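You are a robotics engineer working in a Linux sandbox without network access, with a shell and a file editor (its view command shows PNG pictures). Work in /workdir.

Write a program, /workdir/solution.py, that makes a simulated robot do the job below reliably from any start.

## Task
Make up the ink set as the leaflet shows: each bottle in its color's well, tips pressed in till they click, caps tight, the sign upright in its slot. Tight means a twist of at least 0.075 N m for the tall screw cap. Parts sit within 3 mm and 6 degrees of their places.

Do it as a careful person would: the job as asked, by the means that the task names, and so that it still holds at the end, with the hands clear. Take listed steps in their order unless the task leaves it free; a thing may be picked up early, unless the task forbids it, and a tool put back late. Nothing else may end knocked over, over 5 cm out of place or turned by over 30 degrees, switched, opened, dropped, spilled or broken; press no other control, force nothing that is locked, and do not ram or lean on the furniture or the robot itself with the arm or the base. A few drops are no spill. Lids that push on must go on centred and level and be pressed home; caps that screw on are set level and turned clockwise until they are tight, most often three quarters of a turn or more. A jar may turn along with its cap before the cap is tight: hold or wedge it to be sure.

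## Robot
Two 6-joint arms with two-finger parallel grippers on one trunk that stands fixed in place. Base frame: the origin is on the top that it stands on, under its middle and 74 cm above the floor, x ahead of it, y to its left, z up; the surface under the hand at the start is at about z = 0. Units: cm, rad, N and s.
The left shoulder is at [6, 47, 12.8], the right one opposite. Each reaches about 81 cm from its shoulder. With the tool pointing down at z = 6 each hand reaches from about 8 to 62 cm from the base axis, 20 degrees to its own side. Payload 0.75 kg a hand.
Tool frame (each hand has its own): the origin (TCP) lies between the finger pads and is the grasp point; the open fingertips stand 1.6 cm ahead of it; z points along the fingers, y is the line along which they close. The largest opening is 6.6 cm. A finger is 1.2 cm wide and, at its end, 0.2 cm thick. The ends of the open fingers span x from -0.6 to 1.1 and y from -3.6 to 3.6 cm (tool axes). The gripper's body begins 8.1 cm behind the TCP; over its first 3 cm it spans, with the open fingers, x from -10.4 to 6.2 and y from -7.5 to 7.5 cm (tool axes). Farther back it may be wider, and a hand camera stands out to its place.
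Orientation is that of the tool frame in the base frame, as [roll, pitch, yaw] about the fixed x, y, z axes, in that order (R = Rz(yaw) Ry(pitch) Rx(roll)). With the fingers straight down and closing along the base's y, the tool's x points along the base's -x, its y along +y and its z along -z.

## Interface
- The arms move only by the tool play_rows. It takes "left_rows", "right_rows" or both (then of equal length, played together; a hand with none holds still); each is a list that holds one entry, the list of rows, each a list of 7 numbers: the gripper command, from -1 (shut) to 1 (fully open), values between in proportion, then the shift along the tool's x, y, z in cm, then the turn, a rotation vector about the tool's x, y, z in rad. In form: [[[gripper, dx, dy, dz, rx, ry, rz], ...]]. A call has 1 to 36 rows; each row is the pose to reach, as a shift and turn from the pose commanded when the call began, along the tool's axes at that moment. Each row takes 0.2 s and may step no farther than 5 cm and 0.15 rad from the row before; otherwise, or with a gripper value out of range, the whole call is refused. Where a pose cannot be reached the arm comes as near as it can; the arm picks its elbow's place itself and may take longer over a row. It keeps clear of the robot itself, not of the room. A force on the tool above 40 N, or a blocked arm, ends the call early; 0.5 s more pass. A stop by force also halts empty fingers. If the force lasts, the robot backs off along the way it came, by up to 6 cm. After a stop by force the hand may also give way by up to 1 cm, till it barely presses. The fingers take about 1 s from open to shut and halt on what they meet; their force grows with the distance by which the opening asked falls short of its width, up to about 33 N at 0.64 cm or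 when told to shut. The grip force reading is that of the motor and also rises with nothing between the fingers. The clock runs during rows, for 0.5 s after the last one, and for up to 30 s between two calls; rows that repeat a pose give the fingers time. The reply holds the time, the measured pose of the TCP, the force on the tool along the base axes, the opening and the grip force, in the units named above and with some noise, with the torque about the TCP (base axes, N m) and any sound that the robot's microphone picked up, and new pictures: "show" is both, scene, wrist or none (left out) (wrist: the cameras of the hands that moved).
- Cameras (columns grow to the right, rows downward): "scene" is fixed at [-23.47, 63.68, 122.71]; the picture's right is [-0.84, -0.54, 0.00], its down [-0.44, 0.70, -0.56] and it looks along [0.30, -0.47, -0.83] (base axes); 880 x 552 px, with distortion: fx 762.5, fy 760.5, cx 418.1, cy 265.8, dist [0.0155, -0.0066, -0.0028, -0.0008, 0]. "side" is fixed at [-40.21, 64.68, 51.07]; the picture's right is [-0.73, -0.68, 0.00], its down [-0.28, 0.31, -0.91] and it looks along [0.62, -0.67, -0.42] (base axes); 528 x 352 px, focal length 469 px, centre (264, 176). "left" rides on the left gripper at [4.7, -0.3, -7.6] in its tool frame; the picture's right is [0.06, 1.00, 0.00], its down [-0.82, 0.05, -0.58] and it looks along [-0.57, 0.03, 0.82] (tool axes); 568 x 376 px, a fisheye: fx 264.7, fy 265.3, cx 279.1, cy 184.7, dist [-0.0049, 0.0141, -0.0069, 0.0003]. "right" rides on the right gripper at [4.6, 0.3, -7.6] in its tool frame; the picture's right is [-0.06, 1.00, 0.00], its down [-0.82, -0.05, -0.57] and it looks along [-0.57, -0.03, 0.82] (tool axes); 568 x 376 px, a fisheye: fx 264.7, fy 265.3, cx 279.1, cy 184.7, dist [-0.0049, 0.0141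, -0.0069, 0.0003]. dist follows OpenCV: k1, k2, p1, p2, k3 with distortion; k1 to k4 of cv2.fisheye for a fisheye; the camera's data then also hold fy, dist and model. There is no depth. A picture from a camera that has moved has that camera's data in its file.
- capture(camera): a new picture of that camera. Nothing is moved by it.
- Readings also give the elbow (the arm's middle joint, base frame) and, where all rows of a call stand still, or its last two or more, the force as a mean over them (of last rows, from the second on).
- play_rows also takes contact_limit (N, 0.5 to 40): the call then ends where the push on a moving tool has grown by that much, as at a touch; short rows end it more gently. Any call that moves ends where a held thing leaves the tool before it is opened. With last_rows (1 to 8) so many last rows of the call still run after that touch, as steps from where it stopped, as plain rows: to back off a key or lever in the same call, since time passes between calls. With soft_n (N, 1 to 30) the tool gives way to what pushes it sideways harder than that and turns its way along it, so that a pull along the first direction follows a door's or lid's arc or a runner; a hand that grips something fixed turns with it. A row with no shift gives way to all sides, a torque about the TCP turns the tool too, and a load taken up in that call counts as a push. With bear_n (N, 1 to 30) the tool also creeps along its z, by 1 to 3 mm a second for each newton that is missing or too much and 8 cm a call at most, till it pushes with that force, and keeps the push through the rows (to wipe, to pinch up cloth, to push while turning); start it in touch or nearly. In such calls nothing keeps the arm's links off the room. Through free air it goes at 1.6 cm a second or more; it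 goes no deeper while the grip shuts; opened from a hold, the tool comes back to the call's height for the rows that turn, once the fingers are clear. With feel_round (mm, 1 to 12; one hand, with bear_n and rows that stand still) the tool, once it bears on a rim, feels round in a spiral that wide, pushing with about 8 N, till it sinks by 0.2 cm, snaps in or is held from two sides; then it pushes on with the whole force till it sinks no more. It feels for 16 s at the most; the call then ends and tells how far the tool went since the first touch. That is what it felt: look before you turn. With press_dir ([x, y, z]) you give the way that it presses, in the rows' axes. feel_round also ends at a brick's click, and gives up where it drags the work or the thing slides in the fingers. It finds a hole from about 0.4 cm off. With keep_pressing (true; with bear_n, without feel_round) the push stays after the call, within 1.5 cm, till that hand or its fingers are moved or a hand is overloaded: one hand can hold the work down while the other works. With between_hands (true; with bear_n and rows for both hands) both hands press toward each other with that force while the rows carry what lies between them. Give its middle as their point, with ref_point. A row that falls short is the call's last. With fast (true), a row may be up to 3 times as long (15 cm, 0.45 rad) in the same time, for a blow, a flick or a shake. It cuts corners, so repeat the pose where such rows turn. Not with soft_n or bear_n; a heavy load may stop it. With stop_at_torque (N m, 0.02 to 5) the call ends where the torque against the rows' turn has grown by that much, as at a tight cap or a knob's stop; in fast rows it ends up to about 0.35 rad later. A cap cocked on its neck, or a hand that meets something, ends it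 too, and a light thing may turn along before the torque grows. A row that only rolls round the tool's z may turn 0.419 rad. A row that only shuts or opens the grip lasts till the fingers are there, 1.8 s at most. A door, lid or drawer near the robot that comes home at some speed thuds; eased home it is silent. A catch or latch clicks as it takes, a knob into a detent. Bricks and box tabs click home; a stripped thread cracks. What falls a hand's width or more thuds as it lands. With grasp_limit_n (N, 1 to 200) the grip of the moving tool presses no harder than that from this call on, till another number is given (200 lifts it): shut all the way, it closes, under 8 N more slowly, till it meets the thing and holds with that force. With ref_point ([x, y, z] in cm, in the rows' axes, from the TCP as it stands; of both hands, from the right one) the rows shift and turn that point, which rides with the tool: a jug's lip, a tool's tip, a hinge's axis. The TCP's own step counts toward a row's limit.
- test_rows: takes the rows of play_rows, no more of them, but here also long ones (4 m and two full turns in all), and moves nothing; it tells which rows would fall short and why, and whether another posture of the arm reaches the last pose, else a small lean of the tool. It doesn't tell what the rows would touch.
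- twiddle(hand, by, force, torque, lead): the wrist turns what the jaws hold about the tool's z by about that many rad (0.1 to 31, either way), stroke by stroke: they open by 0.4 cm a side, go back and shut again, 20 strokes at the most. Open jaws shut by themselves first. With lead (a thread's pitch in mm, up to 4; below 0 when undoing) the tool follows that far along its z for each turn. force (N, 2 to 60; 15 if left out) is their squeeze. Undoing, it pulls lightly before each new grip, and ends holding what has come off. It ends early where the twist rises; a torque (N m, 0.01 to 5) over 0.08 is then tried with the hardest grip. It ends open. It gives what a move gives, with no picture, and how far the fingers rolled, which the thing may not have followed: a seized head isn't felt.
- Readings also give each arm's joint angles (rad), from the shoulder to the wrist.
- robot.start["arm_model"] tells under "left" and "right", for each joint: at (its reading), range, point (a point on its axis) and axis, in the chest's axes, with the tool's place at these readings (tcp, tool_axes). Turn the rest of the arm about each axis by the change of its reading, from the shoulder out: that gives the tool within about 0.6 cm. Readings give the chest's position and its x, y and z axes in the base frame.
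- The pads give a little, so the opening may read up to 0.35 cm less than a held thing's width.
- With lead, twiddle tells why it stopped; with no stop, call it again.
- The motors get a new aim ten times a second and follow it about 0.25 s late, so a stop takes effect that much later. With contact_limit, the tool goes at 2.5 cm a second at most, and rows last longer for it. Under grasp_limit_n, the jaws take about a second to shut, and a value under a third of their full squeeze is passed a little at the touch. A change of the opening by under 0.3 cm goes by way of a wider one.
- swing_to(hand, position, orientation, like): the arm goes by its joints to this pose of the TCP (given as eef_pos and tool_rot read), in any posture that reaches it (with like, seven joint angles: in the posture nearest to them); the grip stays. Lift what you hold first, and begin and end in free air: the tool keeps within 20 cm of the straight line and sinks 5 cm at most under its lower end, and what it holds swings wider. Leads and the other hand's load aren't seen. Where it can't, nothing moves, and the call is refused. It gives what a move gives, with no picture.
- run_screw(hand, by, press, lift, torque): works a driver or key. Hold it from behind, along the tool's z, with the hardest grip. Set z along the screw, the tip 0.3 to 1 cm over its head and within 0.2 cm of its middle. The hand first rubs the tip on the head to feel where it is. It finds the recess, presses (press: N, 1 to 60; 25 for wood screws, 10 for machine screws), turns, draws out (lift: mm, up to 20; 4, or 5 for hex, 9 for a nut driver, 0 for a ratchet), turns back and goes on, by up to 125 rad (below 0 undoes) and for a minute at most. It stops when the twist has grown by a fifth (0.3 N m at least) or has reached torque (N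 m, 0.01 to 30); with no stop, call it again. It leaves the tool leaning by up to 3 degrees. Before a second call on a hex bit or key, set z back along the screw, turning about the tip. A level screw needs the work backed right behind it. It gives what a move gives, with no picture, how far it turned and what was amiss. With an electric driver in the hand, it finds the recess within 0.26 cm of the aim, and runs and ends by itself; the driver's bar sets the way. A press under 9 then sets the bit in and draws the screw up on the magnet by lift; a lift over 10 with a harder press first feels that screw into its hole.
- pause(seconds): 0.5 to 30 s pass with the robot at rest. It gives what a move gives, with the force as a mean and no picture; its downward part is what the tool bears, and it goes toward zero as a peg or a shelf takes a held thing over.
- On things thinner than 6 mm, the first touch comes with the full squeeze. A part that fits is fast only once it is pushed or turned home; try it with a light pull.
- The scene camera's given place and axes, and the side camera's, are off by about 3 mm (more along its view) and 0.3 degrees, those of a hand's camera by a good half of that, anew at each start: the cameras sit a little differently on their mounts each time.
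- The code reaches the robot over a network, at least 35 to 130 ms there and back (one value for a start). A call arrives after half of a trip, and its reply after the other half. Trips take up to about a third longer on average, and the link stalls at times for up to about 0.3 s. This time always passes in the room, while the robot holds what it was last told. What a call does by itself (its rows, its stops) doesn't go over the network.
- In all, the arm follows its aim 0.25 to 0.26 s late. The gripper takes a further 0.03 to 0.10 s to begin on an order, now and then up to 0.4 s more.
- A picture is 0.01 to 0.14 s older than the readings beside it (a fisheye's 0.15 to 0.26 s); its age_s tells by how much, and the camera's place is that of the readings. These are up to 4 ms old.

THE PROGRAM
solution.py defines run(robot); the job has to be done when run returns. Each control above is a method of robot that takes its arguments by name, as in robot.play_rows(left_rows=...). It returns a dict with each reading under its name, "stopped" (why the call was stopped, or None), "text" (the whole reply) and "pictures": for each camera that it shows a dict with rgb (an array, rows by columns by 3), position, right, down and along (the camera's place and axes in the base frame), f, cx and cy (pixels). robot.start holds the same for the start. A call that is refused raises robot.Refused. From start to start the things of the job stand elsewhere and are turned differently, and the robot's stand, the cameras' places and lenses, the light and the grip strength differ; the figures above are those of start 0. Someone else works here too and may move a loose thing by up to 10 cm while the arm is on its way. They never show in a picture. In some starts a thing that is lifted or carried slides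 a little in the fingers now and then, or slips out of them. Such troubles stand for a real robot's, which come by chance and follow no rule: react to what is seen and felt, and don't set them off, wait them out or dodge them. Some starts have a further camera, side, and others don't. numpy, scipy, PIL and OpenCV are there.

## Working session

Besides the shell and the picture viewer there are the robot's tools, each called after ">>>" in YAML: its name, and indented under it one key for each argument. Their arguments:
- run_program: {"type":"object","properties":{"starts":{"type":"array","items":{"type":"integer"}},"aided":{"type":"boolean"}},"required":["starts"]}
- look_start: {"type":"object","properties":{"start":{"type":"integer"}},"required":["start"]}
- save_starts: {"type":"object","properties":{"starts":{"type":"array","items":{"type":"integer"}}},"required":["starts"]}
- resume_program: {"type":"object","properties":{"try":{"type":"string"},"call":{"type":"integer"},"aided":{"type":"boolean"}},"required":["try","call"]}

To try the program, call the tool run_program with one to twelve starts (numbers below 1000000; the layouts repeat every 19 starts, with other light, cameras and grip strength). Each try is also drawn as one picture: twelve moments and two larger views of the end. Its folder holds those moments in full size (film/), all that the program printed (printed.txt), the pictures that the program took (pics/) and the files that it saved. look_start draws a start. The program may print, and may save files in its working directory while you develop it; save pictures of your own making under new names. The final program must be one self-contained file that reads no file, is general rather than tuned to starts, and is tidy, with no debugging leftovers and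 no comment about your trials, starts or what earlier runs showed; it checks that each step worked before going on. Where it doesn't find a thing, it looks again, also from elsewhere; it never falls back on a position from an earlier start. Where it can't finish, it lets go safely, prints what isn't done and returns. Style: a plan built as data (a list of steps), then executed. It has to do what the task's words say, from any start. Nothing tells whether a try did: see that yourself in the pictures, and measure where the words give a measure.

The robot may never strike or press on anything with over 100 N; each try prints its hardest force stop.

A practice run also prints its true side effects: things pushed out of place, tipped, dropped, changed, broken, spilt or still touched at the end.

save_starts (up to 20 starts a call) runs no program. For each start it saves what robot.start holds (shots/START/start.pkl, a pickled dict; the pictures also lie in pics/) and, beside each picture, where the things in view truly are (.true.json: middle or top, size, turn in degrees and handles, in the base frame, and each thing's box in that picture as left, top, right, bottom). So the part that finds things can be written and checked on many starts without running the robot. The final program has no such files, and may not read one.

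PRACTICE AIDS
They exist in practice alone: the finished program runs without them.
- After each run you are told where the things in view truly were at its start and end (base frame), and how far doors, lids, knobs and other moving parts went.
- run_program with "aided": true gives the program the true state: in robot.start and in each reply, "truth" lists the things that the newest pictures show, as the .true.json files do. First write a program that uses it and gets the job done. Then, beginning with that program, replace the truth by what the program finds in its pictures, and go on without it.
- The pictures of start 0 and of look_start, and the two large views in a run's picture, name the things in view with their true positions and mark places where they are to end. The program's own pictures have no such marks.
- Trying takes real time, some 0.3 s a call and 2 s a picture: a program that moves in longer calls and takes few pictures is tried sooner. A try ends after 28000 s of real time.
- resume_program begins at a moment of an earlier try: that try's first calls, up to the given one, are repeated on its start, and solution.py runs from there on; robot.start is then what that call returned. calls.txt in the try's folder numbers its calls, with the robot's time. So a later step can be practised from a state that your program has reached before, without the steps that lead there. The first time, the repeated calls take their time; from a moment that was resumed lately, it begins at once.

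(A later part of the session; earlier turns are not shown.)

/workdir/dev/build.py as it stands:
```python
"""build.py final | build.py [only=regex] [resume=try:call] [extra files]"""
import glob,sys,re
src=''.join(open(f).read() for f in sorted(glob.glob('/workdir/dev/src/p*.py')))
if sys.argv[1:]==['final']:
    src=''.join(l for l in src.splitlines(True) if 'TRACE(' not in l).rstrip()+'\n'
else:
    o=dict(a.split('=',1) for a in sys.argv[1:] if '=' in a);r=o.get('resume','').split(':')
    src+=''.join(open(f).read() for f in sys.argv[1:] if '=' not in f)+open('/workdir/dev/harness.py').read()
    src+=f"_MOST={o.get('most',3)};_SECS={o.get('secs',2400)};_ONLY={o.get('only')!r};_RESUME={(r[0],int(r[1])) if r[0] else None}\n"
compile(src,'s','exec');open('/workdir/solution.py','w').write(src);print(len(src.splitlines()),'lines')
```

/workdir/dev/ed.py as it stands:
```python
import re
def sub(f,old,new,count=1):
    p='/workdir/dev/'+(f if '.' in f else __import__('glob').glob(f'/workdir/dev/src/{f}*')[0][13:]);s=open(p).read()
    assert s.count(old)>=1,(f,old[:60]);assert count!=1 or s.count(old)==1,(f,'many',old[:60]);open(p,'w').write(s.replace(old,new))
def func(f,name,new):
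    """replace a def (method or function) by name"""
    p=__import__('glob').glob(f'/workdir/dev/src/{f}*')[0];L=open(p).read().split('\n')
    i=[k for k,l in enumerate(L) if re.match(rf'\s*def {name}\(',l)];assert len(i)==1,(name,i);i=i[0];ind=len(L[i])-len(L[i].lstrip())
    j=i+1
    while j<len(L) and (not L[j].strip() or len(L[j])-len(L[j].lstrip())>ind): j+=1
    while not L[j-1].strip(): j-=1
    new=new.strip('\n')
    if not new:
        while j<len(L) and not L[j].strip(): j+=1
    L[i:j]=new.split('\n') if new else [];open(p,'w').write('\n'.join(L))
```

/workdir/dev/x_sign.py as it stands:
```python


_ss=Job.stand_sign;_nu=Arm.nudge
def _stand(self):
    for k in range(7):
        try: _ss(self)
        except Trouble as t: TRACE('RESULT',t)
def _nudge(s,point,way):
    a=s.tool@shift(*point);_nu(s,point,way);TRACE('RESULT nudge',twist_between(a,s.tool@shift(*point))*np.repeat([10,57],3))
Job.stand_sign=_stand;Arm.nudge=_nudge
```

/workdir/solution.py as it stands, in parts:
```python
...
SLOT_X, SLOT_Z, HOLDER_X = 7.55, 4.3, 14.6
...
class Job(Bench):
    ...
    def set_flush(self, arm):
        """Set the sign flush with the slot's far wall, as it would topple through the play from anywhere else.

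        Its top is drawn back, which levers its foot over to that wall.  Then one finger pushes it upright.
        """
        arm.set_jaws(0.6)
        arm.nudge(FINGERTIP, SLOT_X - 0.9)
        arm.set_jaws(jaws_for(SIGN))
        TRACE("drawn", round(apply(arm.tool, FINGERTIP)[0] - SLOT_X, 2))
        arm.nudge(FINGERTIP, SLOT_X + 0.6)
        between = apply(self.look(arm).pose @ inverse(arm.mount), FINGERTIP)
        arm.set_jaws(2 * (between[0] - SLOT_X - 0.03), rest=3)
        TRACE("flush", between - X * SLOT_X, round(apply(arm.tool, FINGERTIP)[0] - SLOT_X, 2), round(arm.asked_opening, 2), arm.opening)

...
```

```bash
cd /workdir; for s in 129 130 133 135 143 144 127 128; do echo == $s; grep -E 'drawn|flush|RESULT|TROUBLE' runs/045_start$s/trace.txt | grep -v 'RESULT nudge' | cut -c1-130 | head -22; done
```

```text
== 129
[73 183s] drawn -1.05
[76 187s] flush [ 0.55 -0.16 13.09] 0.59 1.03 1.08
[81 200s] RESULT left 1.44 [ 1.69  0.08 -0.32]
[150 324s] drawn -0.76
[153 328s] flush [ 0.55  0.48 13.32] 0.67 1.04 1.08
[158 341s] RESULT right 2.3 [ 2.8  -0.01 -0.35]
[158 341s] RESULT the sign leans
[196 421s] drawn -0.86
[199 425s] flush [ 0.61  0.38 13.41] 0.63 1.17 1.17
[204 438s] RESULT right 0.03 [ 0.29  0.45 -0.24]
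[257 543s] drawn -0.9
[260 547s] flush [ 0.62  0.24 13.27] 0.63 1.18 1.17
[265 560s] RESULT right -0.01 [ 0.15  0.18 -0.23]
[307 642s] drawn -0.98
[310 646s] flush [ 0.65  0.65 13.37] 0.64 1.23 1.26
[315 659s] RESULT right -0.01 [ 0.28  0.51 -0.23]
[358 744s] drawn -0.84
[361 748s] flush [ 0.51  0.56 13.53] 0.61 0.96 0.93
[366 761s] RESULT right 2.56 [ 3.07  0.69 -0.33]
[366 761s] RESULT the sign leans
[426 873s] drawn -0.86
[429 877s] flush [ 0.54  0.02 13.11] 0.61 1.03 1.08
== 130
[72 188s] drawn -0.87
[75 192s] flush [ 0.59 -0.22 13.23] 0.62 1.12 1.1
[80 205s] RESULT left 1.72 [ 2.17  0.4  -0.35]
[170 370s] drawn -0.82
[173 374s] flush [ 0.55 -0.32 13.42] 0.68 1.05 1.01
[178 388s] RESULT left 2.17 [ 2.71 -0.4  -0.35]
[178 388s] RESULT the sign leans
[230 487s] drawn -0.98
[233 491s] flush [ 0.69 -0.2  13.17] 0.71 1.31 1.31
[238 505s] RESULT left -0.01 [ 0.43 -0.55 -0.25]
[342 728s] drawn -0.86
[345 733s] flush [ 0.69 -0.29 14.46] 0.7 1.32 1.29
[350 745s] RESULT left 1.72 [ 2.36 -0.63 -0.29]
[350 745s] RESULT the sign leans
[393 828s] drawn -0.83
[396 832s] flush [ 0.65 -0.3  13.16] 0.64 1.23 1.2
[401 846s] RESULT left -0.07 [ 0.28  0.07 -0.22]
[437 921s] drawn -0.88
[440 925s] flush [ 0.73 -0.55 13.41] 0.74 1.4 1.41
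[445 938s] RESULT left 0.01 [ 0.3  -0.89 -0.23]
[484 1017s] drawn -0.88
[487 1021s] flush [ 0.62  0.02 12.9 ] 0.59 1.17 1.22
== 133
[108 303s] drawn -0.91
[111 307s] flush [ 0.54  0.25 13.02] 0.56 1.02 0.95
[116 320s] RESULT right -0.04 [ 0.23  0.59 -0.25]
[155 403s] drawn -0.94
[158 407s] flush [ 0.54  0.11 13.21] 0.76 1.01 0.95
[163 420s] RESULT right 4.36 [ 4.94 -0.46 -0.45]
[163 420s] RESULT the sign leans
[203 504s] drawn -0.83
[206 508s] flush [ 0.7   0.41 13.45] 0.8 1.34 1.36
[211 521s] RESULT right 2.24 [ 2.72  0.55 -0.33]
[211 521s] RESULT the sign leans
[251 605s] drawn -0.95
[254 610s] flush [ 0.44  0.04 13.04] 0.53 0.82 0.75
[259 622s] RESULT right 1.89 [ 2.28  0.22 -0.29]
[259 622s] RESULT the sign leans
[311 732s] drawn -0.86
[314 737s] flush [ 0.66  0.24 13.1 ] 0.74 1.26 1.26
[319 750s] RESULT right -0.04 [ 0.2   0.07 -0.22]
[358 834s] drawn -0.91
[361 838s] flush [ 0.59  0.25 13.29] 0.71 1.12 1.05
[366 851s] RESULT right 1.74 [ 2.09  0.37 -0.3 ]
[420 962s] drawn -0.91
== 135
[106 293s] drawn -0.97
[109 297s] flush [ 0.51  0.16 12.97] 0.55 0.96 0.96
[114 310s] RESULT left 1.63 [ 2.06  0.04 -0.29]
[171 417s] drawn -0.93
[174 421s] flush [ 0.65 -0.37 13.38] 0.68 1.24 1.27
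[179 434s] RESULT left 0.01 [ 0.31 -0.06 -0.3 ]
[213 503s] drawn -1.04
[216 507s] flush [ 0.56  0.03 13.31] 0.54 1.07 1.08
[221 520s] RESULT left -0.04 [ 0.2  -0.03 -0.3 ]
[264 598s] drawn -0.89
[267 602s] flush [ 0.69 -0.46 13.48] 0.72 1.33 1.36
[272 615s] RESULT left -0.01 [ 0.32 -0.13 -0.27]
[331 724s] drawn -1.02
[334 728s] flush [ 0.6  -0.09 13.23] 0.61 1.14 1.19
[339 741s] RESULT left -0.03 [ 0.31 -0.06 -0.28]
[373 812s] drawn -0.95
[376 816s] flush [ 0.55  0.04 13.12] 0.57 1.05 1.08
[381 829s] RESULT left -0.02 [ 0.34 -0.51 -0.3 ]
[432 932s] drawn -0.96
[435 936s] flush [ 0.63 -0.47 13.12] 0.62 1.19 1.17
[440 948s] RESULT left -0.04 [ 0.26  0.19 -0.25]
== 143
[130 496s] drawn -0.86
[133 500s] flush [ 0.73 -0.45 13.4 ] 0.74 1.4 1.36
[137 508s] RESULT left 0.01 [ 0.75  0.55 -0.55]
[178 599s] drawn -0.91
[181 603s] flush [ 0.64 -0.19 13.16] 0.65 1.22 1.17
[185 610s] RESULT left -0.09 [ 0.6   0.57 -0.52]
[231 706s] drawn -1.04
[234 710s] flush [ 0.61 -0.28 13.33] 0.64 1.15 1.17
[238 717s] RESULT left 4.44 [ 5.25  0.15 -0.82]
[238 717s] RESULT the sign leans
[282 810s] drawn -0.89
[285 814s] flush [ 0.63 -0.51 13.49] 0.7 1.21 1.17
[289 822s] RESULT left 0.05 [ 0.74  0.09 -0.49]
[363 976s] drawn -0.89
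[366 981s] flush [ 0.61 -0.17 13.35] 0.72 1.16 1.17
[370 988s] RESULT left 2.17 [ 3.01  0.93 -0.56]
[370 988s] RESULT the sign leans
[410 1082s] drawn -1.06
[413 1087s] flush [ 0.49  0.01 13.22] 0.49 0.92 0.97
[417 1095s] RESULT left 1.77 [ 2.51  0.7  -0.66]
[417 1095s] RESULT the sign leans
[461 1189s] drawn -0.81
== 144
[128 425s] drawn -1.0
[131 429s] flush [ 0.64 -0.02 13.13] 0.66 1.21 1.2
[136 442s] RESULT left -0.03 [ 0.28 -0.41 -0.28]
[172 516s] drawn -1.01
[175 520s] flush [ 0.57 -0.21 13.58] 0.62 1.08 1.08
[180 533s] RESULT left -0.05 [ 0.19  0.06 -0.28]
[230 636s] drawn -0.99
[233 640s] flush [ 0.63 -0.07 13.15] 0.64 1.2 1.18
[238 653s] RESULT left 2.67 [ 3.08 -0.03 -0.33]
[238 653s] RESULT the sign leans
[277 730s] drawn -0.96
[280 734s] flush [ 0.7   0.02 13.11] 0.74 1.35 1.38
[285 747s] RESULT left 3.54 [ 4.01 -0.33 -0.41]
[285 747s] RESULT the sign leans
[321 819s] drawn -0.95
[324 823s] flush [ 0.53 -0.22 13.25] 0.55 1.01 0.96
[329 836s] RESULT left -0.09 [ 0.27 -0.39 -0.26]
[363 905s] drawn -1.02
[366 909s] flush [ 0.63  0.11 13.01] 0.63 1.21 1.2
[371 922s] RESULT left -0.09 [ 0.18 -0.06 -0.24]
[411 1000s] drawn -0.88
[414 1004s] flush [ 0.66 -0.11 12.74] 0.69 1.26 1.28
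== 127
[89 285s] drawn -0.98
[92 289s] flush [ 0.66 -0.13 13.14] 0.67 1.27 1.31
[97 302s] RESULT left -0.06 [ 0.1  -0.08 -0.28]
[135 378s] drawn -0.84
[138 382s] flush [ 0.69 -0.15 13.11] 0.78 1.32 1.3
[143 395s] RESULT left 1.8 [ 2.41  0.08 -0.34]
[143 395s] RESULT the sign leans
[191 494s] drawn -0.99
[194 499s] flush [ 0.59  0.14 13.22] 0.59 1.13 1.1
[199 512s] RESULT left 1.71 [ 2.19  0.4  -0.36]
[287 679s] drawn -0.9
[290 683s] flush [ 0.66 -0.19 13.18] 0.7 1.27 1.3
[295 696s] RESULT left -0.0 [ 0.45 -0.47 -0.29]
[352 807s] drawn -0.9
[355 811s] flush [ 0.53 -0.15 13.12] 0.57 1.01 1.0
[360 824s] RESULT left 0.02 [ 0.36 -0.3  -0.28]
[415 930s] drawn -0.95
[418 934s] flush [ 0.66 -0.2  13.33] 0.68 1.27 1.3
[423 947s] RESULT left 1.51 [ 1.98 -0.65 -0.32]
[459 1020s] drawn -0.92
[462 1025s] flush [ 0.72 -0.37 13.32] 0.72 1.38 1.4
[467 1038s] RESULT left 1.54 [ 2.02 -0.29 -0.32]
== 128
[81 227s] drawn -0.95
[84 232s] flush [ 0.55 -0.41 12.9 ] 0.62 1.03 1.06
[89 244s] RESULT left 1.89 [ 2.28 -0.31 -0.33]
[89 244s] RESULT the sign leans
[160 381s] drawn -0.98
[163 385s] flush [ 0.5   0.09 13.57] 0.61 0.94 0.95
[168 398s] RESULT left 0.08 [ 0.33 -0.05 -0.3 ]
[223 502s] drawn -0.86
[226 506s] flush [ 0.67  0.19 13.17] 0.68 1.29 1.25
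[231 519s] RESULT left 2.04 [ 2.38  0.01 -0.31]
[231 519s] RESULT the sign leans
[271 596s] drawn -0.9
[274 600s] flush [ 0.66 -0.42 13.24] 0.69 1.27 1.29
[279 613s] RESULT left 0.03 [ 0.4  -0.58 -0.28]
[317 689s] drawn -0.85
[320 693s] flush [ 0.63  0.04 12.83] 0.62 1.19 1.18
[325 706s] RESULT left 2.25 [ 2.54 -0.   -0.35]
[325 706s] RESULT the sign leans
[362 782s] drawn -0.81
[365 786s] flush [ 0.7   0.09 13.14] 0.69 1.34 1.37
[370 798s] RESULT left -3.22 [-3.19 -0.19 -0.34]
[370 798s] RESULT the sign leans
```

```bash
cd /workdir/dev; cp -r src src_045; cat > e31.py <<'E'
from ed import *
sub('p8','2 * (between[0] - SLOT_X - 0.03), rest=3','2 * (between[0] - SLOT_X + 0.1), rest=3')
E
python e31.py; python build.py only=sign most=20 secs=3200 x_sign.py && cd /tmp/x_start1 && python /workdir/solution.py && echo ok
```

```text
2023 lines
ok
```

>>> run_program:
  starts: [129,130,133,143,144,128]
  aided: true

```text
start 129: the program ran to its end; ended at 870 s after 411 calls; force stops 0; side effects: none; picture: runs/046_start129/film.png
truly, at the start (base frame, cm): square red bottle middle [43.6, 35.6, 3.1], turned 146.0 degrees; square orange bottle middle [34.2, 23.9, 4.3], turned -164.0 degrees; square yellow bottle middle [51.6, 30.1, 4.3], turned -139.0 degrees; square green bottle middle [48.2, 17.1, 4.3], turned 91.0 degrees; square blue bottle middle [48.5, 9.5, 4.3], turned 115.0 degrees; square purple bottle middle [19.8, 14.5, 4.3], turned -146.0 degrees; rainbow sign middle [48.7, 0.0, 7.5], turned -90.0 degrees; dropper tip middle [31.2, -28.6, 2.8], turned -114.0 degrees; tall screw cap middle [49.4, -19.1, 3.3], turned -155.0 degrees; dropper tip middle [44.8, -36.0, 1.6], turned 176.0 degrees; tall screw cap middle [34.2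, -15.8, 3.3], turned 61.0 degrees; dropper tip middle [24.1, 1.2, 2.8], turned -143.0 degrees; tall screw cap middle [13.7, -25.3, 2.1], turned -129.0 degrees; dropper tip middle [36.0, -36.6, 1.6], turned 57.0 degrees; tall screw cap middle [18.7, -36.0, 2.1], turned 142.0 degrees; dropper tip middle [24.0, 9.4, 2.8], turned 164.0 degrees
truly, at the end (base frame, cm): square red bottle middle [43.6, 35.6, 3.1], turned 146.0 degrees; square orange bottle middle [34.2, 23.9, 4.3], turned -164.0 degrees; square yellow bottle middle [51.6, 30.1, 4.3], turned -140.0 degrees; square green bottle middle [48.2, 17.1, 4.3], turned 90.0 degrees; square blue bottle middle [48.5, 9.5, 4.3], turned 115.0 degrees; square purple bottle middle [19.8, 14.5, 4.3], turned -147.0 degrees; rainbow sign middle [42.2, 0.0, 9.5], turned -90.0 degrees; dropper tip middle [31.2, -28.6, 2.8], turned -114.0 degrees; tall screw cap middle [49.4, -19.1, 3.3], turned -155.0 degrees; dropper tip middle [44.8, -36.0, 1.6], turned 176.0 degrees; tall screw cap middle [34.2, -15.8, 3.3], turned 61.0 degrees; dropper tip middle [24.1, 1.2, 2.8], turned -143.0 degrees; tall screw cap middle [13.7, -25.3, 2.1], turned -129.0 degrees; dropper tip middle [36.0, -36.6, 1.6], turned 57.0 degrees; tall screw cap middle [18.7, -36.0, 2.1], turned 142.0 degrees; dropper tip middle [24.0, 9.4, 2.8], turned 164.0 degrees
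real 978 cpu 136 calls 411

start 130: the program ran to its end; ended at 855 s after 382 calls; force stops 0; side effects: none; picture: runs/046_start130/film.png
truly, at the start (base frame, cm): square red bottle middle [36.7, 20.2, 4.3], turned 28.0 degrees; square orange bottle middle [16.0, -1.7, 4.3], turned -37.0 degrees; square yellow bottle middle [26.3, 28.2, 4.3], turned 10.0 degrees; square green bottle middle [15.9, 13.7, 4.3], turned 50.0 degrees; square blue bottle middle [49.5, 30.6, 3.1], turned 104.0 degrees; square purple bottle middle [20.3, 40.6, 3.1], turned 103.0 degrees; rainbow sign middle [43.7, 5.0, 7.5], turned -90.0 degrees; dropper tip middle [31.2, -29.0, 1.6], turned 7.0 degrees; tall screw cap middle [10.6, -19.7, 2.1], turned -137.0 degrees; dropper tip middle [32.9, -9.5, 2.8], turned 167.0 degrees; tall screw cap middle [22.3, -29.8, 2.1], turned -97.0 degrees; dropper tip middle [24.7, -9.0, 2.8], turned -58.0 degrees; tall screw cap middle [29.7, -18.4, 3.3], turned -47.0 degrees; dropper tip middle [41.2, 5.8, 2.8], turned -115.0 degrees; tall screw cap middle [46.6, -25.1, 3.3], turned 16.0 degrees; dropper tip middle [40.5, -26.4, 2.8], turned -21.0 degrees
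truly, at the end (base frame, cm): square red bottle middle [36.7, 20.2, 4.3], turned 28.0 degrees; square orange bottle middle [16.0, -1.7, 4.3], turned -37.0 degrees; square yellow bottle middle [26.3, 28.2, 4.3], turned 10.0 degrees; square green bottle middle [15.9, 13.7, 4.3], turned 50.0 degrees; square blue bottle middle [49.5, 30.6, 3.1], turned 104.0 degrees; square purple bottle middle [20.3, 40.6, 3.1], turned 103.0 degrees; rainbow sign middle [37.4, 5.0, 9.4], turned -90.0 degrees; dropper tip middle [31.2, -29.0, 1.6], turned 7.0 degrees; tall screw cap middle [10.6, -19.7, 2.1], turned -137.0 degrees; dropper tip middle [32.9, -9.5, 2.8], turned 167.0 degrees; tall screw cap middle [22.3, -29.8, 2.1], turned -97.0 degrees; dropper tip middle [24.7, -9.0, 2.8], turned -58.0 degrees; tall screw cap middle [29.7, -18.4, 3.3], turned -46.0 degrees; dropper tip middle [41.2, 5.8, 2.8], turned -115.0 degrees; tall screw cap middle [46.6, -25.1, 3.3], turned 16.0 degrees; dropper tip middle [40.5, -26.4, 2.8], turned -21.0 degrees
real 1024 cpu 167 calls 382

start 133: the program ran to its end; ended at 377 s after 143 calls; force stops 0; side effects: none; picture: runs/046_start133/film.png
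truly, at the start (base frame, cm): square red bottle middle [6.7, 27.1, 1.4], turned -142.0 degrees; square orange bottle middle [32.2, 17.0, 4.3], turned 25.0 degrees; square yellow bottle middle [14.8, 12.3, 4.3], turned 62.0 degrees; square green bottle middle [41.6, 13.0, 4.3], turned -118.0 degrees; square blue bottle middle [32.1, 34.8, 3.1], turned 109.0 degrees; square purple bottle middle [18.7, 5.6, 4.3], turned -162.0 degrees; rainbow sign middle [43.7, 0.0, 7.5], turned -90.0 degrees; dropper tip middle [52.4, -30.7, 0.7], turned -84.0 degrees; tall screw cap middle [27.8, -35.3, 1.2], turned 179.0 degrees; dropper tip middle [38.4, -26.9, 2.8], turned 88.0 degrees; tall screw cap middle [15.2, 0.4, 3.3], turned 111.0 degrees; dropper tip middle [16.3, -13.9, 2.8], turned -81.0 degrees; tall screw cap middle [17.8, -35.1, 1.2], turned 11.0 degrees; dropper tip middle [13.7, 7.8, 2.8], turned 30.0 degrees; tall screw cap middle [43.8, -14.2, 3.3], turned -12.0 degrees; dropper tip middle [41.9, -34.3, 1.6], turned -55.0 degrees
truly, at the end (base frame, cm): square red bottle middle [6.7, 27.1, 1.4], turned -142.0 degrees; square orange bottle middle [32.2, 17.0, 4.3], turned 25.0 degrees; square yellow bottle middle [14.8, 12.3, 4.3], turned 62.0 degrees; square green bottle middle [41.6, 13.0, 4.3], turned -118.0 degrees; square blue bottle middle [32.1, 34.8, 3.1], turned 109.0 degrees; square purple bottle middle [18.7, 5.6, 4.3], turned -162.0 degrees; rainbow sign middle [42.5, 1.7, 3.3], turned -83.0 degrees; dropper tip middle [52.4, -30.7, 0.7], turned -84.0 degrees; tall screw cap middle [27.8, -35.3, 1.2], turned 179.0 degrees; dropper tip middle [38.4, -26.9, 2.8], turned 88.0 degrees; tall screw cap middle [15.2, 0.4, 3.3], turned 111.0 degrees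; dropper tip middle [16.3, -13.9, 2.8], turned -81.0 degrees; tall screw cap middle [17.8, -35.1, 1.2], turned 11.0 degrees; dropper tip middle [13.7, 7.8, 2.8], turned 30.0 degrees; tall screw cap middle [43.8, -14.2, 3.3], turned -12.0 degrees; dropper tip middle [41.9, -34.3, 1.6], turned -55.0 degrees
real 540 cpu 125 calls 143

start 143: the program ran to its end; ended at 1388 s after 485 calls; force stops 0; side effects: none; picture: runs/046_start143/film.png
truly, at the start (base frame, cm): square red bottle middle [43.7, 40.8, 3.1], turned -115.0 degrees; square orange bottle middle [21.0, -9.6, 4.3], turned -93.0 degrees; square yellow bottle middle [33.1, 29.4, 4.3], turned 32.0 degrees; square green bottle middle [34.2, 34.6, 4.3], turned -85.0 degrees; square blue bottle middle [20.1, 19.6, 4.3], turned 117.0 degrees; square purple bottle middle [14.8, 30.1, 4.3], turned 135.0 degrees; rainbow sign middle [43.7, 5.0, 7.5], turned -90.0 degrees; dropper tip middle [8.6, 12.8, 1.6], turned 29.0 degrees; tall screw cap middle [47.9, -29.5, 1.2], turned -157.0 degrees; dropper tip middle [14.3, 7.6, 2.8], turned 51.0 degrees; tall screw cap middle [26.6, -14.3, 3.3], turned 103.0 degrees; dropper tip middle [15.2, 1.4, 2.8], turned -9.0 degrees; tall screw cap middle [50.5, -22.8, 1.2], turned -94.0 degrees; dropper tip middle [21.7, -31.3, 1.6], turned 72.0 degrees; tall screw cap middle [39.5, -23.1, 3.3], turned 86.0 degrees; dropper tip middle [45.9, -15.0, 2.8], turned 82.0 degrees
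truly, at the end (base frame, cm): square red bottle middle [43.7, 40.8, 3.1], turned -115.0 degrees; square orange bottle middle [21.0, -9.6, 4.3], turned -93.0 degrees; square yellow bottle middle [33.1, 29.4, 4.3], turned 32.0 degrees; square green bottle middle [34.2, 34.6, 4.3], turned -85.0 degrees; square blue bottle middle [20.1, 19.6, 4.3], turned 117.0 degrees; square purple bottle middle [14.8, 30.1, 4.3], turned 135.0 degrees; rainbow sign middle [37.0, 5.0, 9.5], turned -90.0 degrees; dropper tip middle [8.6, 12.8, 1.6], turned 29.0 degrees; tall screw cap middle [47.9, -29.5, 1.2], turned -157.0 degrees; dropper tip middle [14.3, 7.6, 2.8], turned 51.0 degrees; tall screw cap middle [26.6, -14.3, 3.3], turned 103.0 degrees; dropper tip middle [15.2, 1.4, 2.8], turned -9.0 degrees; tall screw cap middle [50.5, -22.8, 1.2], turned -94.0 degrees; dropper tip middle [21.7, -31.3, 1.6], turned 72.0 degrees; tall screw cap middle [39.5, -23.1, 3.3], turned 86.0 degrees; dropper tip middle [45.9, -15.0, 2.8], turned 82.0 degrees
real 1578 cpu 390 calls 485

start 144: the program ran to its end; ended at 1365 s after 558 calls; force stops 0; side effects: none; picture: runs/046_start144/film.png
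truly, at the start (base frame, cm): square red bottle middle [2.1, 21.5, 1.4], turned -108.0 degrees; square orange bottle middle [21.1, 36.4, 4.3], turned -81.0 degrees; square yellow bottle middle [12.2, 30.4, 4.3], turned 164.0 degrees; square green bottle middle [40.2, 39.8, 3.1], turned -64.0 degrees; square blue bottle middle [39.1, 18.6, 4.3], turned 144.0 degrees; square purple bottle middle [41.5, 31.6, 4.3], turned 94.0 degrees; rainbow sign middle [38.7, 5.0, 7.5], turned -90.0 degrees; dropper tip middle [7.2, -29.1, 1.6], turned 152.0 degrees; tall screw cap middle [35.3, -16.7, 3.3], turned 57.0 degrees; dropper tip middle [14.9, 12.6, 2.8], turned 1.0 degrees; tall screw cap middle [27.2, -32.5, 2.1], turned 149.0 degrees; dropper tip middle [39.9, -17.7, 2.8], turned 55.0 degrees; tall screw cap middle [6.4, -24.7, 2.1], turned -57.0 degrees; dropper tip middle [34.0, -29.3, 1.6], turned 144.0 degrees; tall screw cap middle [10.5, -18.0, 3.3], turned -118.0 degrees; dropper tip middle [40.4, -10.0, 2.8], turned -135.0 degrees
truly, at the end (base frame, cm): square red bottle middle [2.1, 21.5, 1.4], turned -108.0 degrees; square orange bottle middle [21.1, 36.4, 4.3], turned -81.0 degrees; square yellow bottle middle [12.2, 30.4, 4.3], turned 164.0 degrees; square green bottle middle [40.2, 39.8, 3.1], turned -64.0 degrees; square blue bottle middle [39.1, 18.6, 4.3], turned 144.0 degrees; square purple bottle middle [41.5, 31.6, 4.3], turned 94.0 degrees; rainbow sign middle [32.0, 5.0, 9.5], turned -90.0 degrees; dropper tip middle [7.2, -29.1, 1.6], turned 152.0 degrees; tall screw cap middle [35.3, -16.7, 3.3], turned 57.0 degrees; dropper tip middle [14.9, 12.6, 2.8], turned 1.0 degrees; tall screw cap middle [27.2, -32.5, 2.1], turned 149.0 degrees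; dropper tip middle [39.9, -17.7, 2.8], turned 55.0 degrees; tall screw cap middle [6.4, -24.7, 2.1], turned -57.0 degrees; dropper tip middle [34.0, -29.3, 1.6], turned 144.0 degrees; tall screw cap middle [10.5, -18.0, 3.3], turned -118.0 degrees; dropper tip middle [40.4, -10.0, 2.8], turned -135.0 degrees
real 1631 cpu 371 calls 558

start 128: the program ran to its end; ended at 974 s after 441 calls; force stops 0; side effects: none; picture: runs/046_start128/film.png
truly, at the start (base frame, cm): square red bottle middle [13.5, 23.8, 4.3], turned -17.0 degrees; square orange bottle middle [8.3, 13.2, 4.3], turned -29.0 degrees; square yellow bottle middle [34.7, 28.3, 4.3], turned 108.0 degrees; square green bottle middle [24.8, 40.1, 1.4], turned -38.0 degrees; square blue bottle middle [18.0, 36.0, 4.3], turned -82.0 degrees; square purple bottle middle [8.9, 7.1, 4.3], turned -14.0 degrees; rainbow sign middle [38.7, 5.0, 7.5], turned -90.0 degrees; dropper tip middle [14.5, 14.7, 2.8], turned 152.0 degrees; tall screw cap middle [25.0, -24.7, 3.3], turned 127.0 degrees; dropper tip middle [28.0, -32.4, 1.6], turned -57.0 degrees; tall screw cap middle [44.1, -18.9, 2.1], turned -174.0 degrees; dropper tip middle [13.2, -6.3, 2.8], turned 43.0 degrees; tall screw cap middle [32.1, -10.0, 3.3], turned 68.0 degrees; dropper tip middle [38.3, 12.0, 2.8], turned -123.0 degrees; tall screw cap middle [21.8, -29.1, 2.1], turned -178.0 degrees; dropper tip middle [38.4, -3.0, 2.8], turned -101.0 degrees
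truly, at the end (base frame, cm): square red bottle middle [13.5, 23.8, 4.3], turned -17.0 degrees; square orange bottle middle [8.3, 13.2, 4.3], turned -29.0 degrees; square yellow bottle middle [34.7, 28.3, 4.3], turned 108.0 degrees; square green bottle middle [24.8, 40.1, 1.4], turned -38.0 degrees; square blue bottle middle [18.0, 36.0, 4.3], turned -82.0 degrees; square purple bottle middle [8.9, 7.1, 4.3], turned -14.0 degrees; rainbow sign middle [32.3, 5.0, 9.5], turned -90.0 degrees; dropper tip middle [14.5, 14.7, 2.8], turned 152.0 degrees; tall screw cap middle [25.0, -24.7, 3.3], turned 127.0 degrees; dropper tip middle [28.0, -32.4, 1.6], turned -57.0 degrees; tall screw cap middle [44.1, -18.9, 2.1], turned -174.0 degrees; dropper tip middle [13.2, -6.3, 2.8], turned 43.0 degrees; tall screw cap middle [32.1, -10.0, 3.3], turned 68.0 degrees; dropper tip middle [38.3, 12.0, 2.8], turned -123.0 degrees; tall screw cap middle [21.8, -29.1, 2.1], turned -178.0 degrees; dropper tip middle [38.4, -3.0, 2.8], turned -101.0 degrees
real 1099 cpu 210 calls 441
```

```bash
cd /workdir; for s in 129 130 133 143 144 128; do echo == $s; grep -E 'RESULT (left|right)|TROUBLE' runs/046_start$s/trace.txt | cut -c1-130 | head -22; done; cat dev/src/p1*.py
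```

```text
== 129
[96 229s] RESULT left -0.07 [ 0.17 -0.54 -0.31]
[168 367s] RESULT right 4.07 [ 4.63 -0.04 -0.44]
[217 468s] RESULT right 1.51 [ 1.99  0.51 -0.26]
[265 567s] RESULT right 2.71 [ 3.38  0.24 -0.35]
[311 664s] RESULT right 1.3 [ 1.69  0.28 -0.25]
[364 767s] RESULT right -0.07 [ 0.22  1.17 -0.17]
[410 865s] RESULT right 1.74 [ 2.15  0.45 -0.28]
== 130
[91 234s] RESULT left 2.69 [ 3.39 -0.07 -0.4 ]
[138 332s] RESULT left -0.01 [ 0.48 -0.4  -0.25]
[184 429s] RESULT left -0.07 [ 0.26  0.14 -0.2 ]
[227 522s] RESULT left 1.85 [ 2.47  0.45 -0.3 ]
[290 651s] RESULT left -4.27 [-3.92  0.   -0.39]
[337 752s] RESULT left -4.39 [-4.27 -0.07 -0.34]
[381 849s] RESULT left 3.44 [ 4.08 -0.19 -0.34]
== 133
== 143
[154 676s] RESULT left 0.37 [ 0.98  0.03 -0.58]
[200 778s] RESULT left 1.97 [ 2.75  0.15 -0.58]
[297 979s] RESULT left -4.54 [-4.09  0.63 -0.63]
[341 1078s] RESULT left -4.53 [-4.13  0.61 -0.63]
[386 1177s] RESULT left 2.15 [ 2.9   0.42 -0.59]
[438 1284s] RESULT left -0.04 [ 0.75  0.21 -0.51]
[484 1382s] RESULT left -0.05 [ 0.64  0.35 -0.46]
== 144
[159 560s] RESULT left 1.49 [ 1.89 -0.31 -0.32]
[252 746s] RESULT left -0.09 [ 0.15 -0.08 -0.26]
[295 838s] RESULT left 2.47 [ 2.83 -0.09 -0.35]
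[387 1020s] RESULT left -0.03 [ 0.46 -0.52 -0.25]
[434 1114s] RESULT left 0.04 [ 0.29 -0.18 -0.26]
[479 1204s] RESULT left 1.6 [ 2.07 -0.46 -0.31]
[557 1360s] RESULT left -0.02 [ 0.38 -0.44 -0.26]
== 128
[98 277s] RESULT left 1.78 [ 2.2  -0.54 -0.33]
[143 369s] RESULT left 1.83 [ 2.36  0.16 -0.36]
[209 500s] RESULT left 1.64 [ 2.1  -0.14 -0.43]
[285 656s] RESULT left 0.01 [ 0.23 -0.36 -0.3 ]
[330 749s] RESULT left 2.1 [ 2.55  0.1  -0.4 ]
[393 875s] RESULT left -0.01 [ 0.34 -0.52 -0.31]
[440 969s] RESULT left 3.26 [ 3.61 -0.52 -0.47]
"""Make up the ink set: bottles into their wells, tips clicked in, caps tightened, sign into its slot.

All poses are 4 x 4 matrices in cm.  The world frame lies on the table under the middle of the six
wells, x toward the leaflet and z up.  A part's frame lies in the middle of its foot, z along its axis.
"""
import contextlib
import functools
import itertools
from collections import namedtuple

import cv2
import numpy as np
from scipy.spatial.transform import Rotation

# ---------------------------------------------------------------------------------------------
# Geometry
# ---------------------------------------------------------------------------------------------

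X, Y, Z = np.eye(3)


def unit(v):
    v = np.asarray(v, float)
    return v / np.maximum(np.linalg.norm(v, axis=-1, keepdims=True), 1e-12)


def shift(x=0.0, y=0.0, z=0.0):
    pose = np.eye(4)
    pose[:3, 3] = x, y, z
    return pose


def turn(vector):
    pose = np.eye(4)
    pose[:3, :3] = cv2.Rodrigues(np.asarray(vector, float))[0]
    return pose


def rotvec(pose):
    return Rotation.from_matrix(pose[:3, :3]).as_rotvec()


def inverse(pose):
    return np.linalg.inv(pose)


def apply(pose, points):
    return np.asarray(points, float) @ pose[:3, :3].T + pose[:3, 3]


def nudged(pose, twist):
    """The pose shifted by twist[:3] and turned about its own origin by twist[3:], in world axes."""
    new = turn(twist[3:]) @ pose
    new[:3, 3] = pose[:3, 3] + twist[:3]
    return new


def twist_between(old, new):
    return np.r_[new[:3, 3] - old[:3, 3], rotvec(new[:3, :3] @ old[:3, :3].T)]


def raised(pose, height):
    return shift(z=height) @ pose


def pointing_down(facing, tilt):
    """A tool's turn: fingers down, then tilted to point toward the heading that it faces."""
    return turn(Z * facing) @ turn(Y * (np.pi - tilt))


def lean(pose):
    """Angle between a frame's z and the vertical."""
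    return float(np.arccos(np.clip(pose[2, 2], -1, 1)))


def is_upright(pose):
    return pose[2, 2] > 0.9


def heading(vector):
    return float(np.arctan2(vector[1], vector[0]))


def levelled(pose):
    return shift(*pose[:2, 3]) @ turn(Z * heading(pose[:, 0]))


def wrapped(angle, period=2 * np.pi):
    return (angle + period / 2) % period - period / 2


def pose_jacobian(function, values, step=1e-5):
    """Twist of function(values) per unit of each value."""
    here = function(values)
    columns = []
    for change in np.eye(len(values)) * step:
        there = function(values + change)
        spin = there[:3, :3] @ here[:3, :3].T
        columns.append([*(there[:3, 3] - here[:3, 3]), spin[2, 1], spin[0, 2], spin[1, 0]])
    return np.array(columns).T / step


def box_corners(low, high):
    return np.array(list(itertools.product(*zip(low, high))), float)


def circle(radius, z, count=24):
    angles = np.arange(count) * 2 * np.pi / count
    return np.c_[radius * np.cos(angles), radius * np.sin(angles), np.full(count, z)]


Solid = namedtuple("Solid", "pose half round")


def block(low, high, pose=np.eye(4)):
    return Solid(pose @ shift(*np.add(low, high) / 2), np.subtract(high, low) / 2, False)


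def post(radius, bottom, top, pose=np.eye(4)):
    return block((-radius, -radius, bottom), (radius, radius, top), pose)._replace(round=True)


def rod(start, end, radius):
    along = np.subtract(end, start)
    pose = shift(*start) @ turn(Z * heading(along)) @ turn(Y * np.arccos(unit(along)[2]))
    return post(radius, 0, np.linalg.norm(along), pose)


def moved(pose, solids):
    return [solid._replace(pose=pose @ solid.pose) for solid in solids]


class Obstacles:
    """Blocks and posts that things must keep clear of and that cameras cannot see through."""

    def __init__(self, solids):
        self.frames = inverse(np.array([solid.pose for solid in solids]))
        self.half = np.array([solid.half for solid in solids])[:, :, None]
        self.round = np.array([solid.round for solid in solids])[:, None]

    def local(self, points, chosen=slice(None)):
        return self.frames[chosen, :3, :3] @ points.T + self.frames[chosen, :3, 3:]

    def distances(self, points, chosen=slice(None)):
        local, half = np.abs(self.local(points, chosen)), self.half[chosen]
        x, y, z = np.moveaxis(local - half, 1, 0)
        x = np.where(self.round[chosen], np.sqrt(local[:, 0] ** 2 + local[:, 1] ** 2) - half[:, 0], x)
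        y = np.where(self.round[chosen], -np.inf, y)
        outside = np.sqrt(sum(np.maximum(gap, 0) ** 2 for gap in (x, y, z)))
        return outside + np.minimum(np.maximum(np.maximum(x, y), z), 0)

    def clearance(self, points, enough=3.0):
        """The least distance of these points from any obstacle; more than enough counts as enough."""
        middle = points.mean(0, keepdims=True)
        near = self.distances(middle)[:, 0] < np.sqrt(((points - middle) ** 2).sum(1).max()) + enough
        return self.distances(points, near).min(initial=enough)

    def hide(self, eye, points):
        start = self.local(eye[None])
        ray = self.local(points) - start + 1e-9
        first, second = (-self.half - start) / ray, (self.half - start) / ray
        enters, leaves = np.minimum(first, second).max(1), np.maximum(first, second).min(1)
        nearest = np.clip(-(start * ray)[:, :2].sum(1) / (ray[:, :2] ** 2).sum(1), enters, np.minimum(leaves, 1))
        passes = self.round & (((start + nearest[:, None] * ray)[:, :2] ** 2).sum(1) > self.half[:, 0] ** 2)
        return ((enters < leaves) & (enters > 0) & (enters < 1) & ~passes).any(0)
```

```bash
cd /workdir; grep -v -E 'follow|view ' runs/046_start133/trace.txt | sed -n '/STEP sign/,$p' | cut -c1-210 | head -70
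```

```text
[52 196s] STEP sign in its slot cpu 104
[52 196s] travel right 0 0 1.9 [ 0.94  0.23  1.71 -0.26  0.54  0.25]
[54 208s] travel right 0 0 1.9 [ 0.1  -0.45  1.9   0.    1.6   0.  ]
[55 212s] travel left 0 0 1.9 [ 0.93  0.2   1.74 -0.19  0.5   0.31]
[57 218s] sign 0.68 17 err[ 0.4 -0.3 -0.9] tilt 3/3
[57 218s] PICK sign right tilt 30 cost 2.88 [14.34 -0.03  7.41] U -> [7.55 0.   3.22] U
[57 218s] travel left 0 0 1.9 [ 0.1  -0.45  1.9   0.    1.6   0.  ]
[58 222s] travel right 0 0 1.9 [ 0.79  0.67  0.84  0.29  1.32 -0.88]
[60 228s] confirm sign 0.67 7 [-0.36  2.18  0.01 -0.01  0.4   0.19] err[ 0.4  1.8 -0.8] tilt 3/3 
[62 230s] confirm sign 0.71 9 [ 0.18  0.38  0.02 -0.03 -0.26 -0.27] err[ 0.3  2.3 -0.8] tilt 3/3 
[62 230s]   settle [ -1.46   1.09 -11.48  -0.77   0.47  -0.24] 1.8
[63 232s]   settle [ 0.52 -0.76 -0.31 -0.44 -0.35 -0.08] 0.9
[64 233s] closed sign 0.2
[64 233s] slip [ 1.06 -1.05 -0.81  0.5   0.51 -0.13]
[65 234s] travel right 0 0 1.9 [ 0.87  0.49  1.06  0.3   1.27 -0.81]
[67 237s]   tray [-0.53  0.  ] sum [-0.53  0.  ] -0.0
[67 237s] travel left 0 0 1.9 [ 0.9  -0.41  1.66  0.01  1.79 -0.  ]
[67 237s] travel left 0 10 1.9 [ 1.49  0.41  1.34 -0.74  1.41  1.66]
[69 245s] travel left 10 0 1.9 [ 0.9  -0.41  1.66 -0.    1.79 -0.  ]
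[69 245s] travel left 0 0 1.9 [ 0.1  -0.45  1.9   0.    1.6   0.  ]
[70 250s] inhand+ sign (0.66, '[ 1.56 -0.19 -2.27  0.05  0.24 -0.03]') 9 err[-0.8  2.6 -1.5] tilt 0/0 err[-0.7  0.3 -0.4] tilt 0/0 
[72 253s]   tray [ 0.07 -0.  ] sum [-0.46  0.  ] -0.0
[72 253s] travel left 0 0 1.9 [ 0.9  -0.41  1.66  0.01  1.8   0.  ]
[72 253s] travel left 10 6 1.9 [ 1.5   0.44  1.4  -0.75  1.35  1.72]
[74 262s] travel left 3 15 1.9 [ 0.9  -0.41  1.66 -0.    1.79 -0.  ]
[74 262s] travel left 0 0 1.9 [ 0.1  -0.45  1.9   0.    1.6   0.  ]
[75 268s]   ! play_rows {'left hand out of reach, approached as far as the arm can': "row 21 (row 21: the arm can't take that pose from this posture; short by 2.3 cm and 0.07 rad)"}
[75 268s] RESULT the left arm was stopped on its way
[75 268s] travel left 0 0 1.9 [ 0.67  0.06  1.75  0.55  0.76 -0.78]
[77 273s] travel left 0 0 1.9 [ 0.67  0.06  1.75  0.55  0.76 -0.78]
[79 275s] sign 0.46 11 err?
[79 275s] PICK sign right tilt 23 cost 2.59 [ 7.4  -0.01  9.47] U -> [7.55 0.   3.22] U
[79 275s] travel left 0 0 1.9 [ 0.1  -0.45  1.9   0.    1.6   0.  ]
[80 279s] travel right 0 0 1.6 [ 0.92  0.56  0.92  0.17  1.42 -0.72]
[82 281s]   tray [0.03 0.  ] sum [-0.43  0.  ] -0.0
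[82 281s] confirm sign 0.09 10 [-0.01 -0.   -0.    0.   -1.51  0.03] err? 
[82 281s] RESULT the sign is not as it was
[82 281s] travel left 0 0 1.9 [ 0.49  0.3   1.42  0.74  1.16 -1.28]
[84 286s] travel left 0 0 1.9 [ 0.44  0.32  1.63  0.55  1.07 -1.35]
[86 289s] sign 0.03 14 err?
[86 289s] travel left 0 0 1.9 [ 0.49  0.3   1.42  0.74  1.16 -1.28]
[88 292s] travel left 0 0 1.9 [ 0.49  0.3   1.42  0.74  1.16 -1.28]
[90 294s] sign 0.01 28 err?
[90 294s] travel left 0 0 1.9 [ 0.44  0.71  0.75  0.77  1.66 -1.44]
[92 298s] travel left 0 0 1.9 [ 0.44  0.32  1.63  0.55  1.07 -1.35]
[94 301s] sign 0.03 42 err?
[94 301s] RESULT the sign is not to be found
[94 301s] travel left 0 0 1.9 [ 0.49  0.3   1.42  0.74  1.16 -1.28]
[96 304s] travel left 0 0 1.9 [ 0.44  0.32  1.63  0.55  1.07 -1.35]
[98 307s] sign 0.03 14 err?
[98 307s] travel left 0 0 1.9 [ 0.49  0.3   1.42  0.74  1.16 -1.28]
[100 310s] travel left 0 0 1.9 [ 0.49  0.3   1.42  0.74  1.16 -1.28]
[102 313s] sign 0.03 28 err?
[102 313s] travel left 0 0 1.9 [ 0.44  0.71  0.75  0.77  1.66 -1.44]
[104 316s] travel left 0 0 1.9 [ 0.44  0.32  1.63  0.55  1.07 -1.35]
[106 319s] sign 0.03 42 err?
[106 319s] RESULT the sign is not to be found
[106 319s] travel left 0 0 1.9 [ 0.49  0.3   1.42  0.74  1.16 -1.28]
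[108 323s] travel left 0 0 1.9 [ 0.44  0.32  1.63  0.55  1.07 -1.35]
[110 326s] sign 0.02 14 err?
[110 326s] travel left 0 0 1.9 [ 0.49  0.3   1.42  0.74  1.16 -1.28]
[112 329s] travel left 0 0 1.9 [ 0.49  0.3   1.42  0.74  1.16 -1.28]
[114 331s] sign 0.02 28 err?
[114 331s] travel left 0 0 1.9 [ 0.44  0.71  0.74  0.77  1.66 -1.44]
[116 334s] travel left 0 0 1.9 [ 0.44  0.32  1.63  0.55  1.07 -1.35]
[118 337s] sign 0.02 42 err?
[118 337s] RESULT the sign is not to be found
[118 337s] travel left 0 0 1.9 [ 0.49  0.3   1.42  0.74  1.16 -1.28]
[120 341s] travel left 0 0 1.9 [ 0.44  0.32  1.63  0.55  1.07 -1.35]
[122 344s] sign 0.04 14 err?
```

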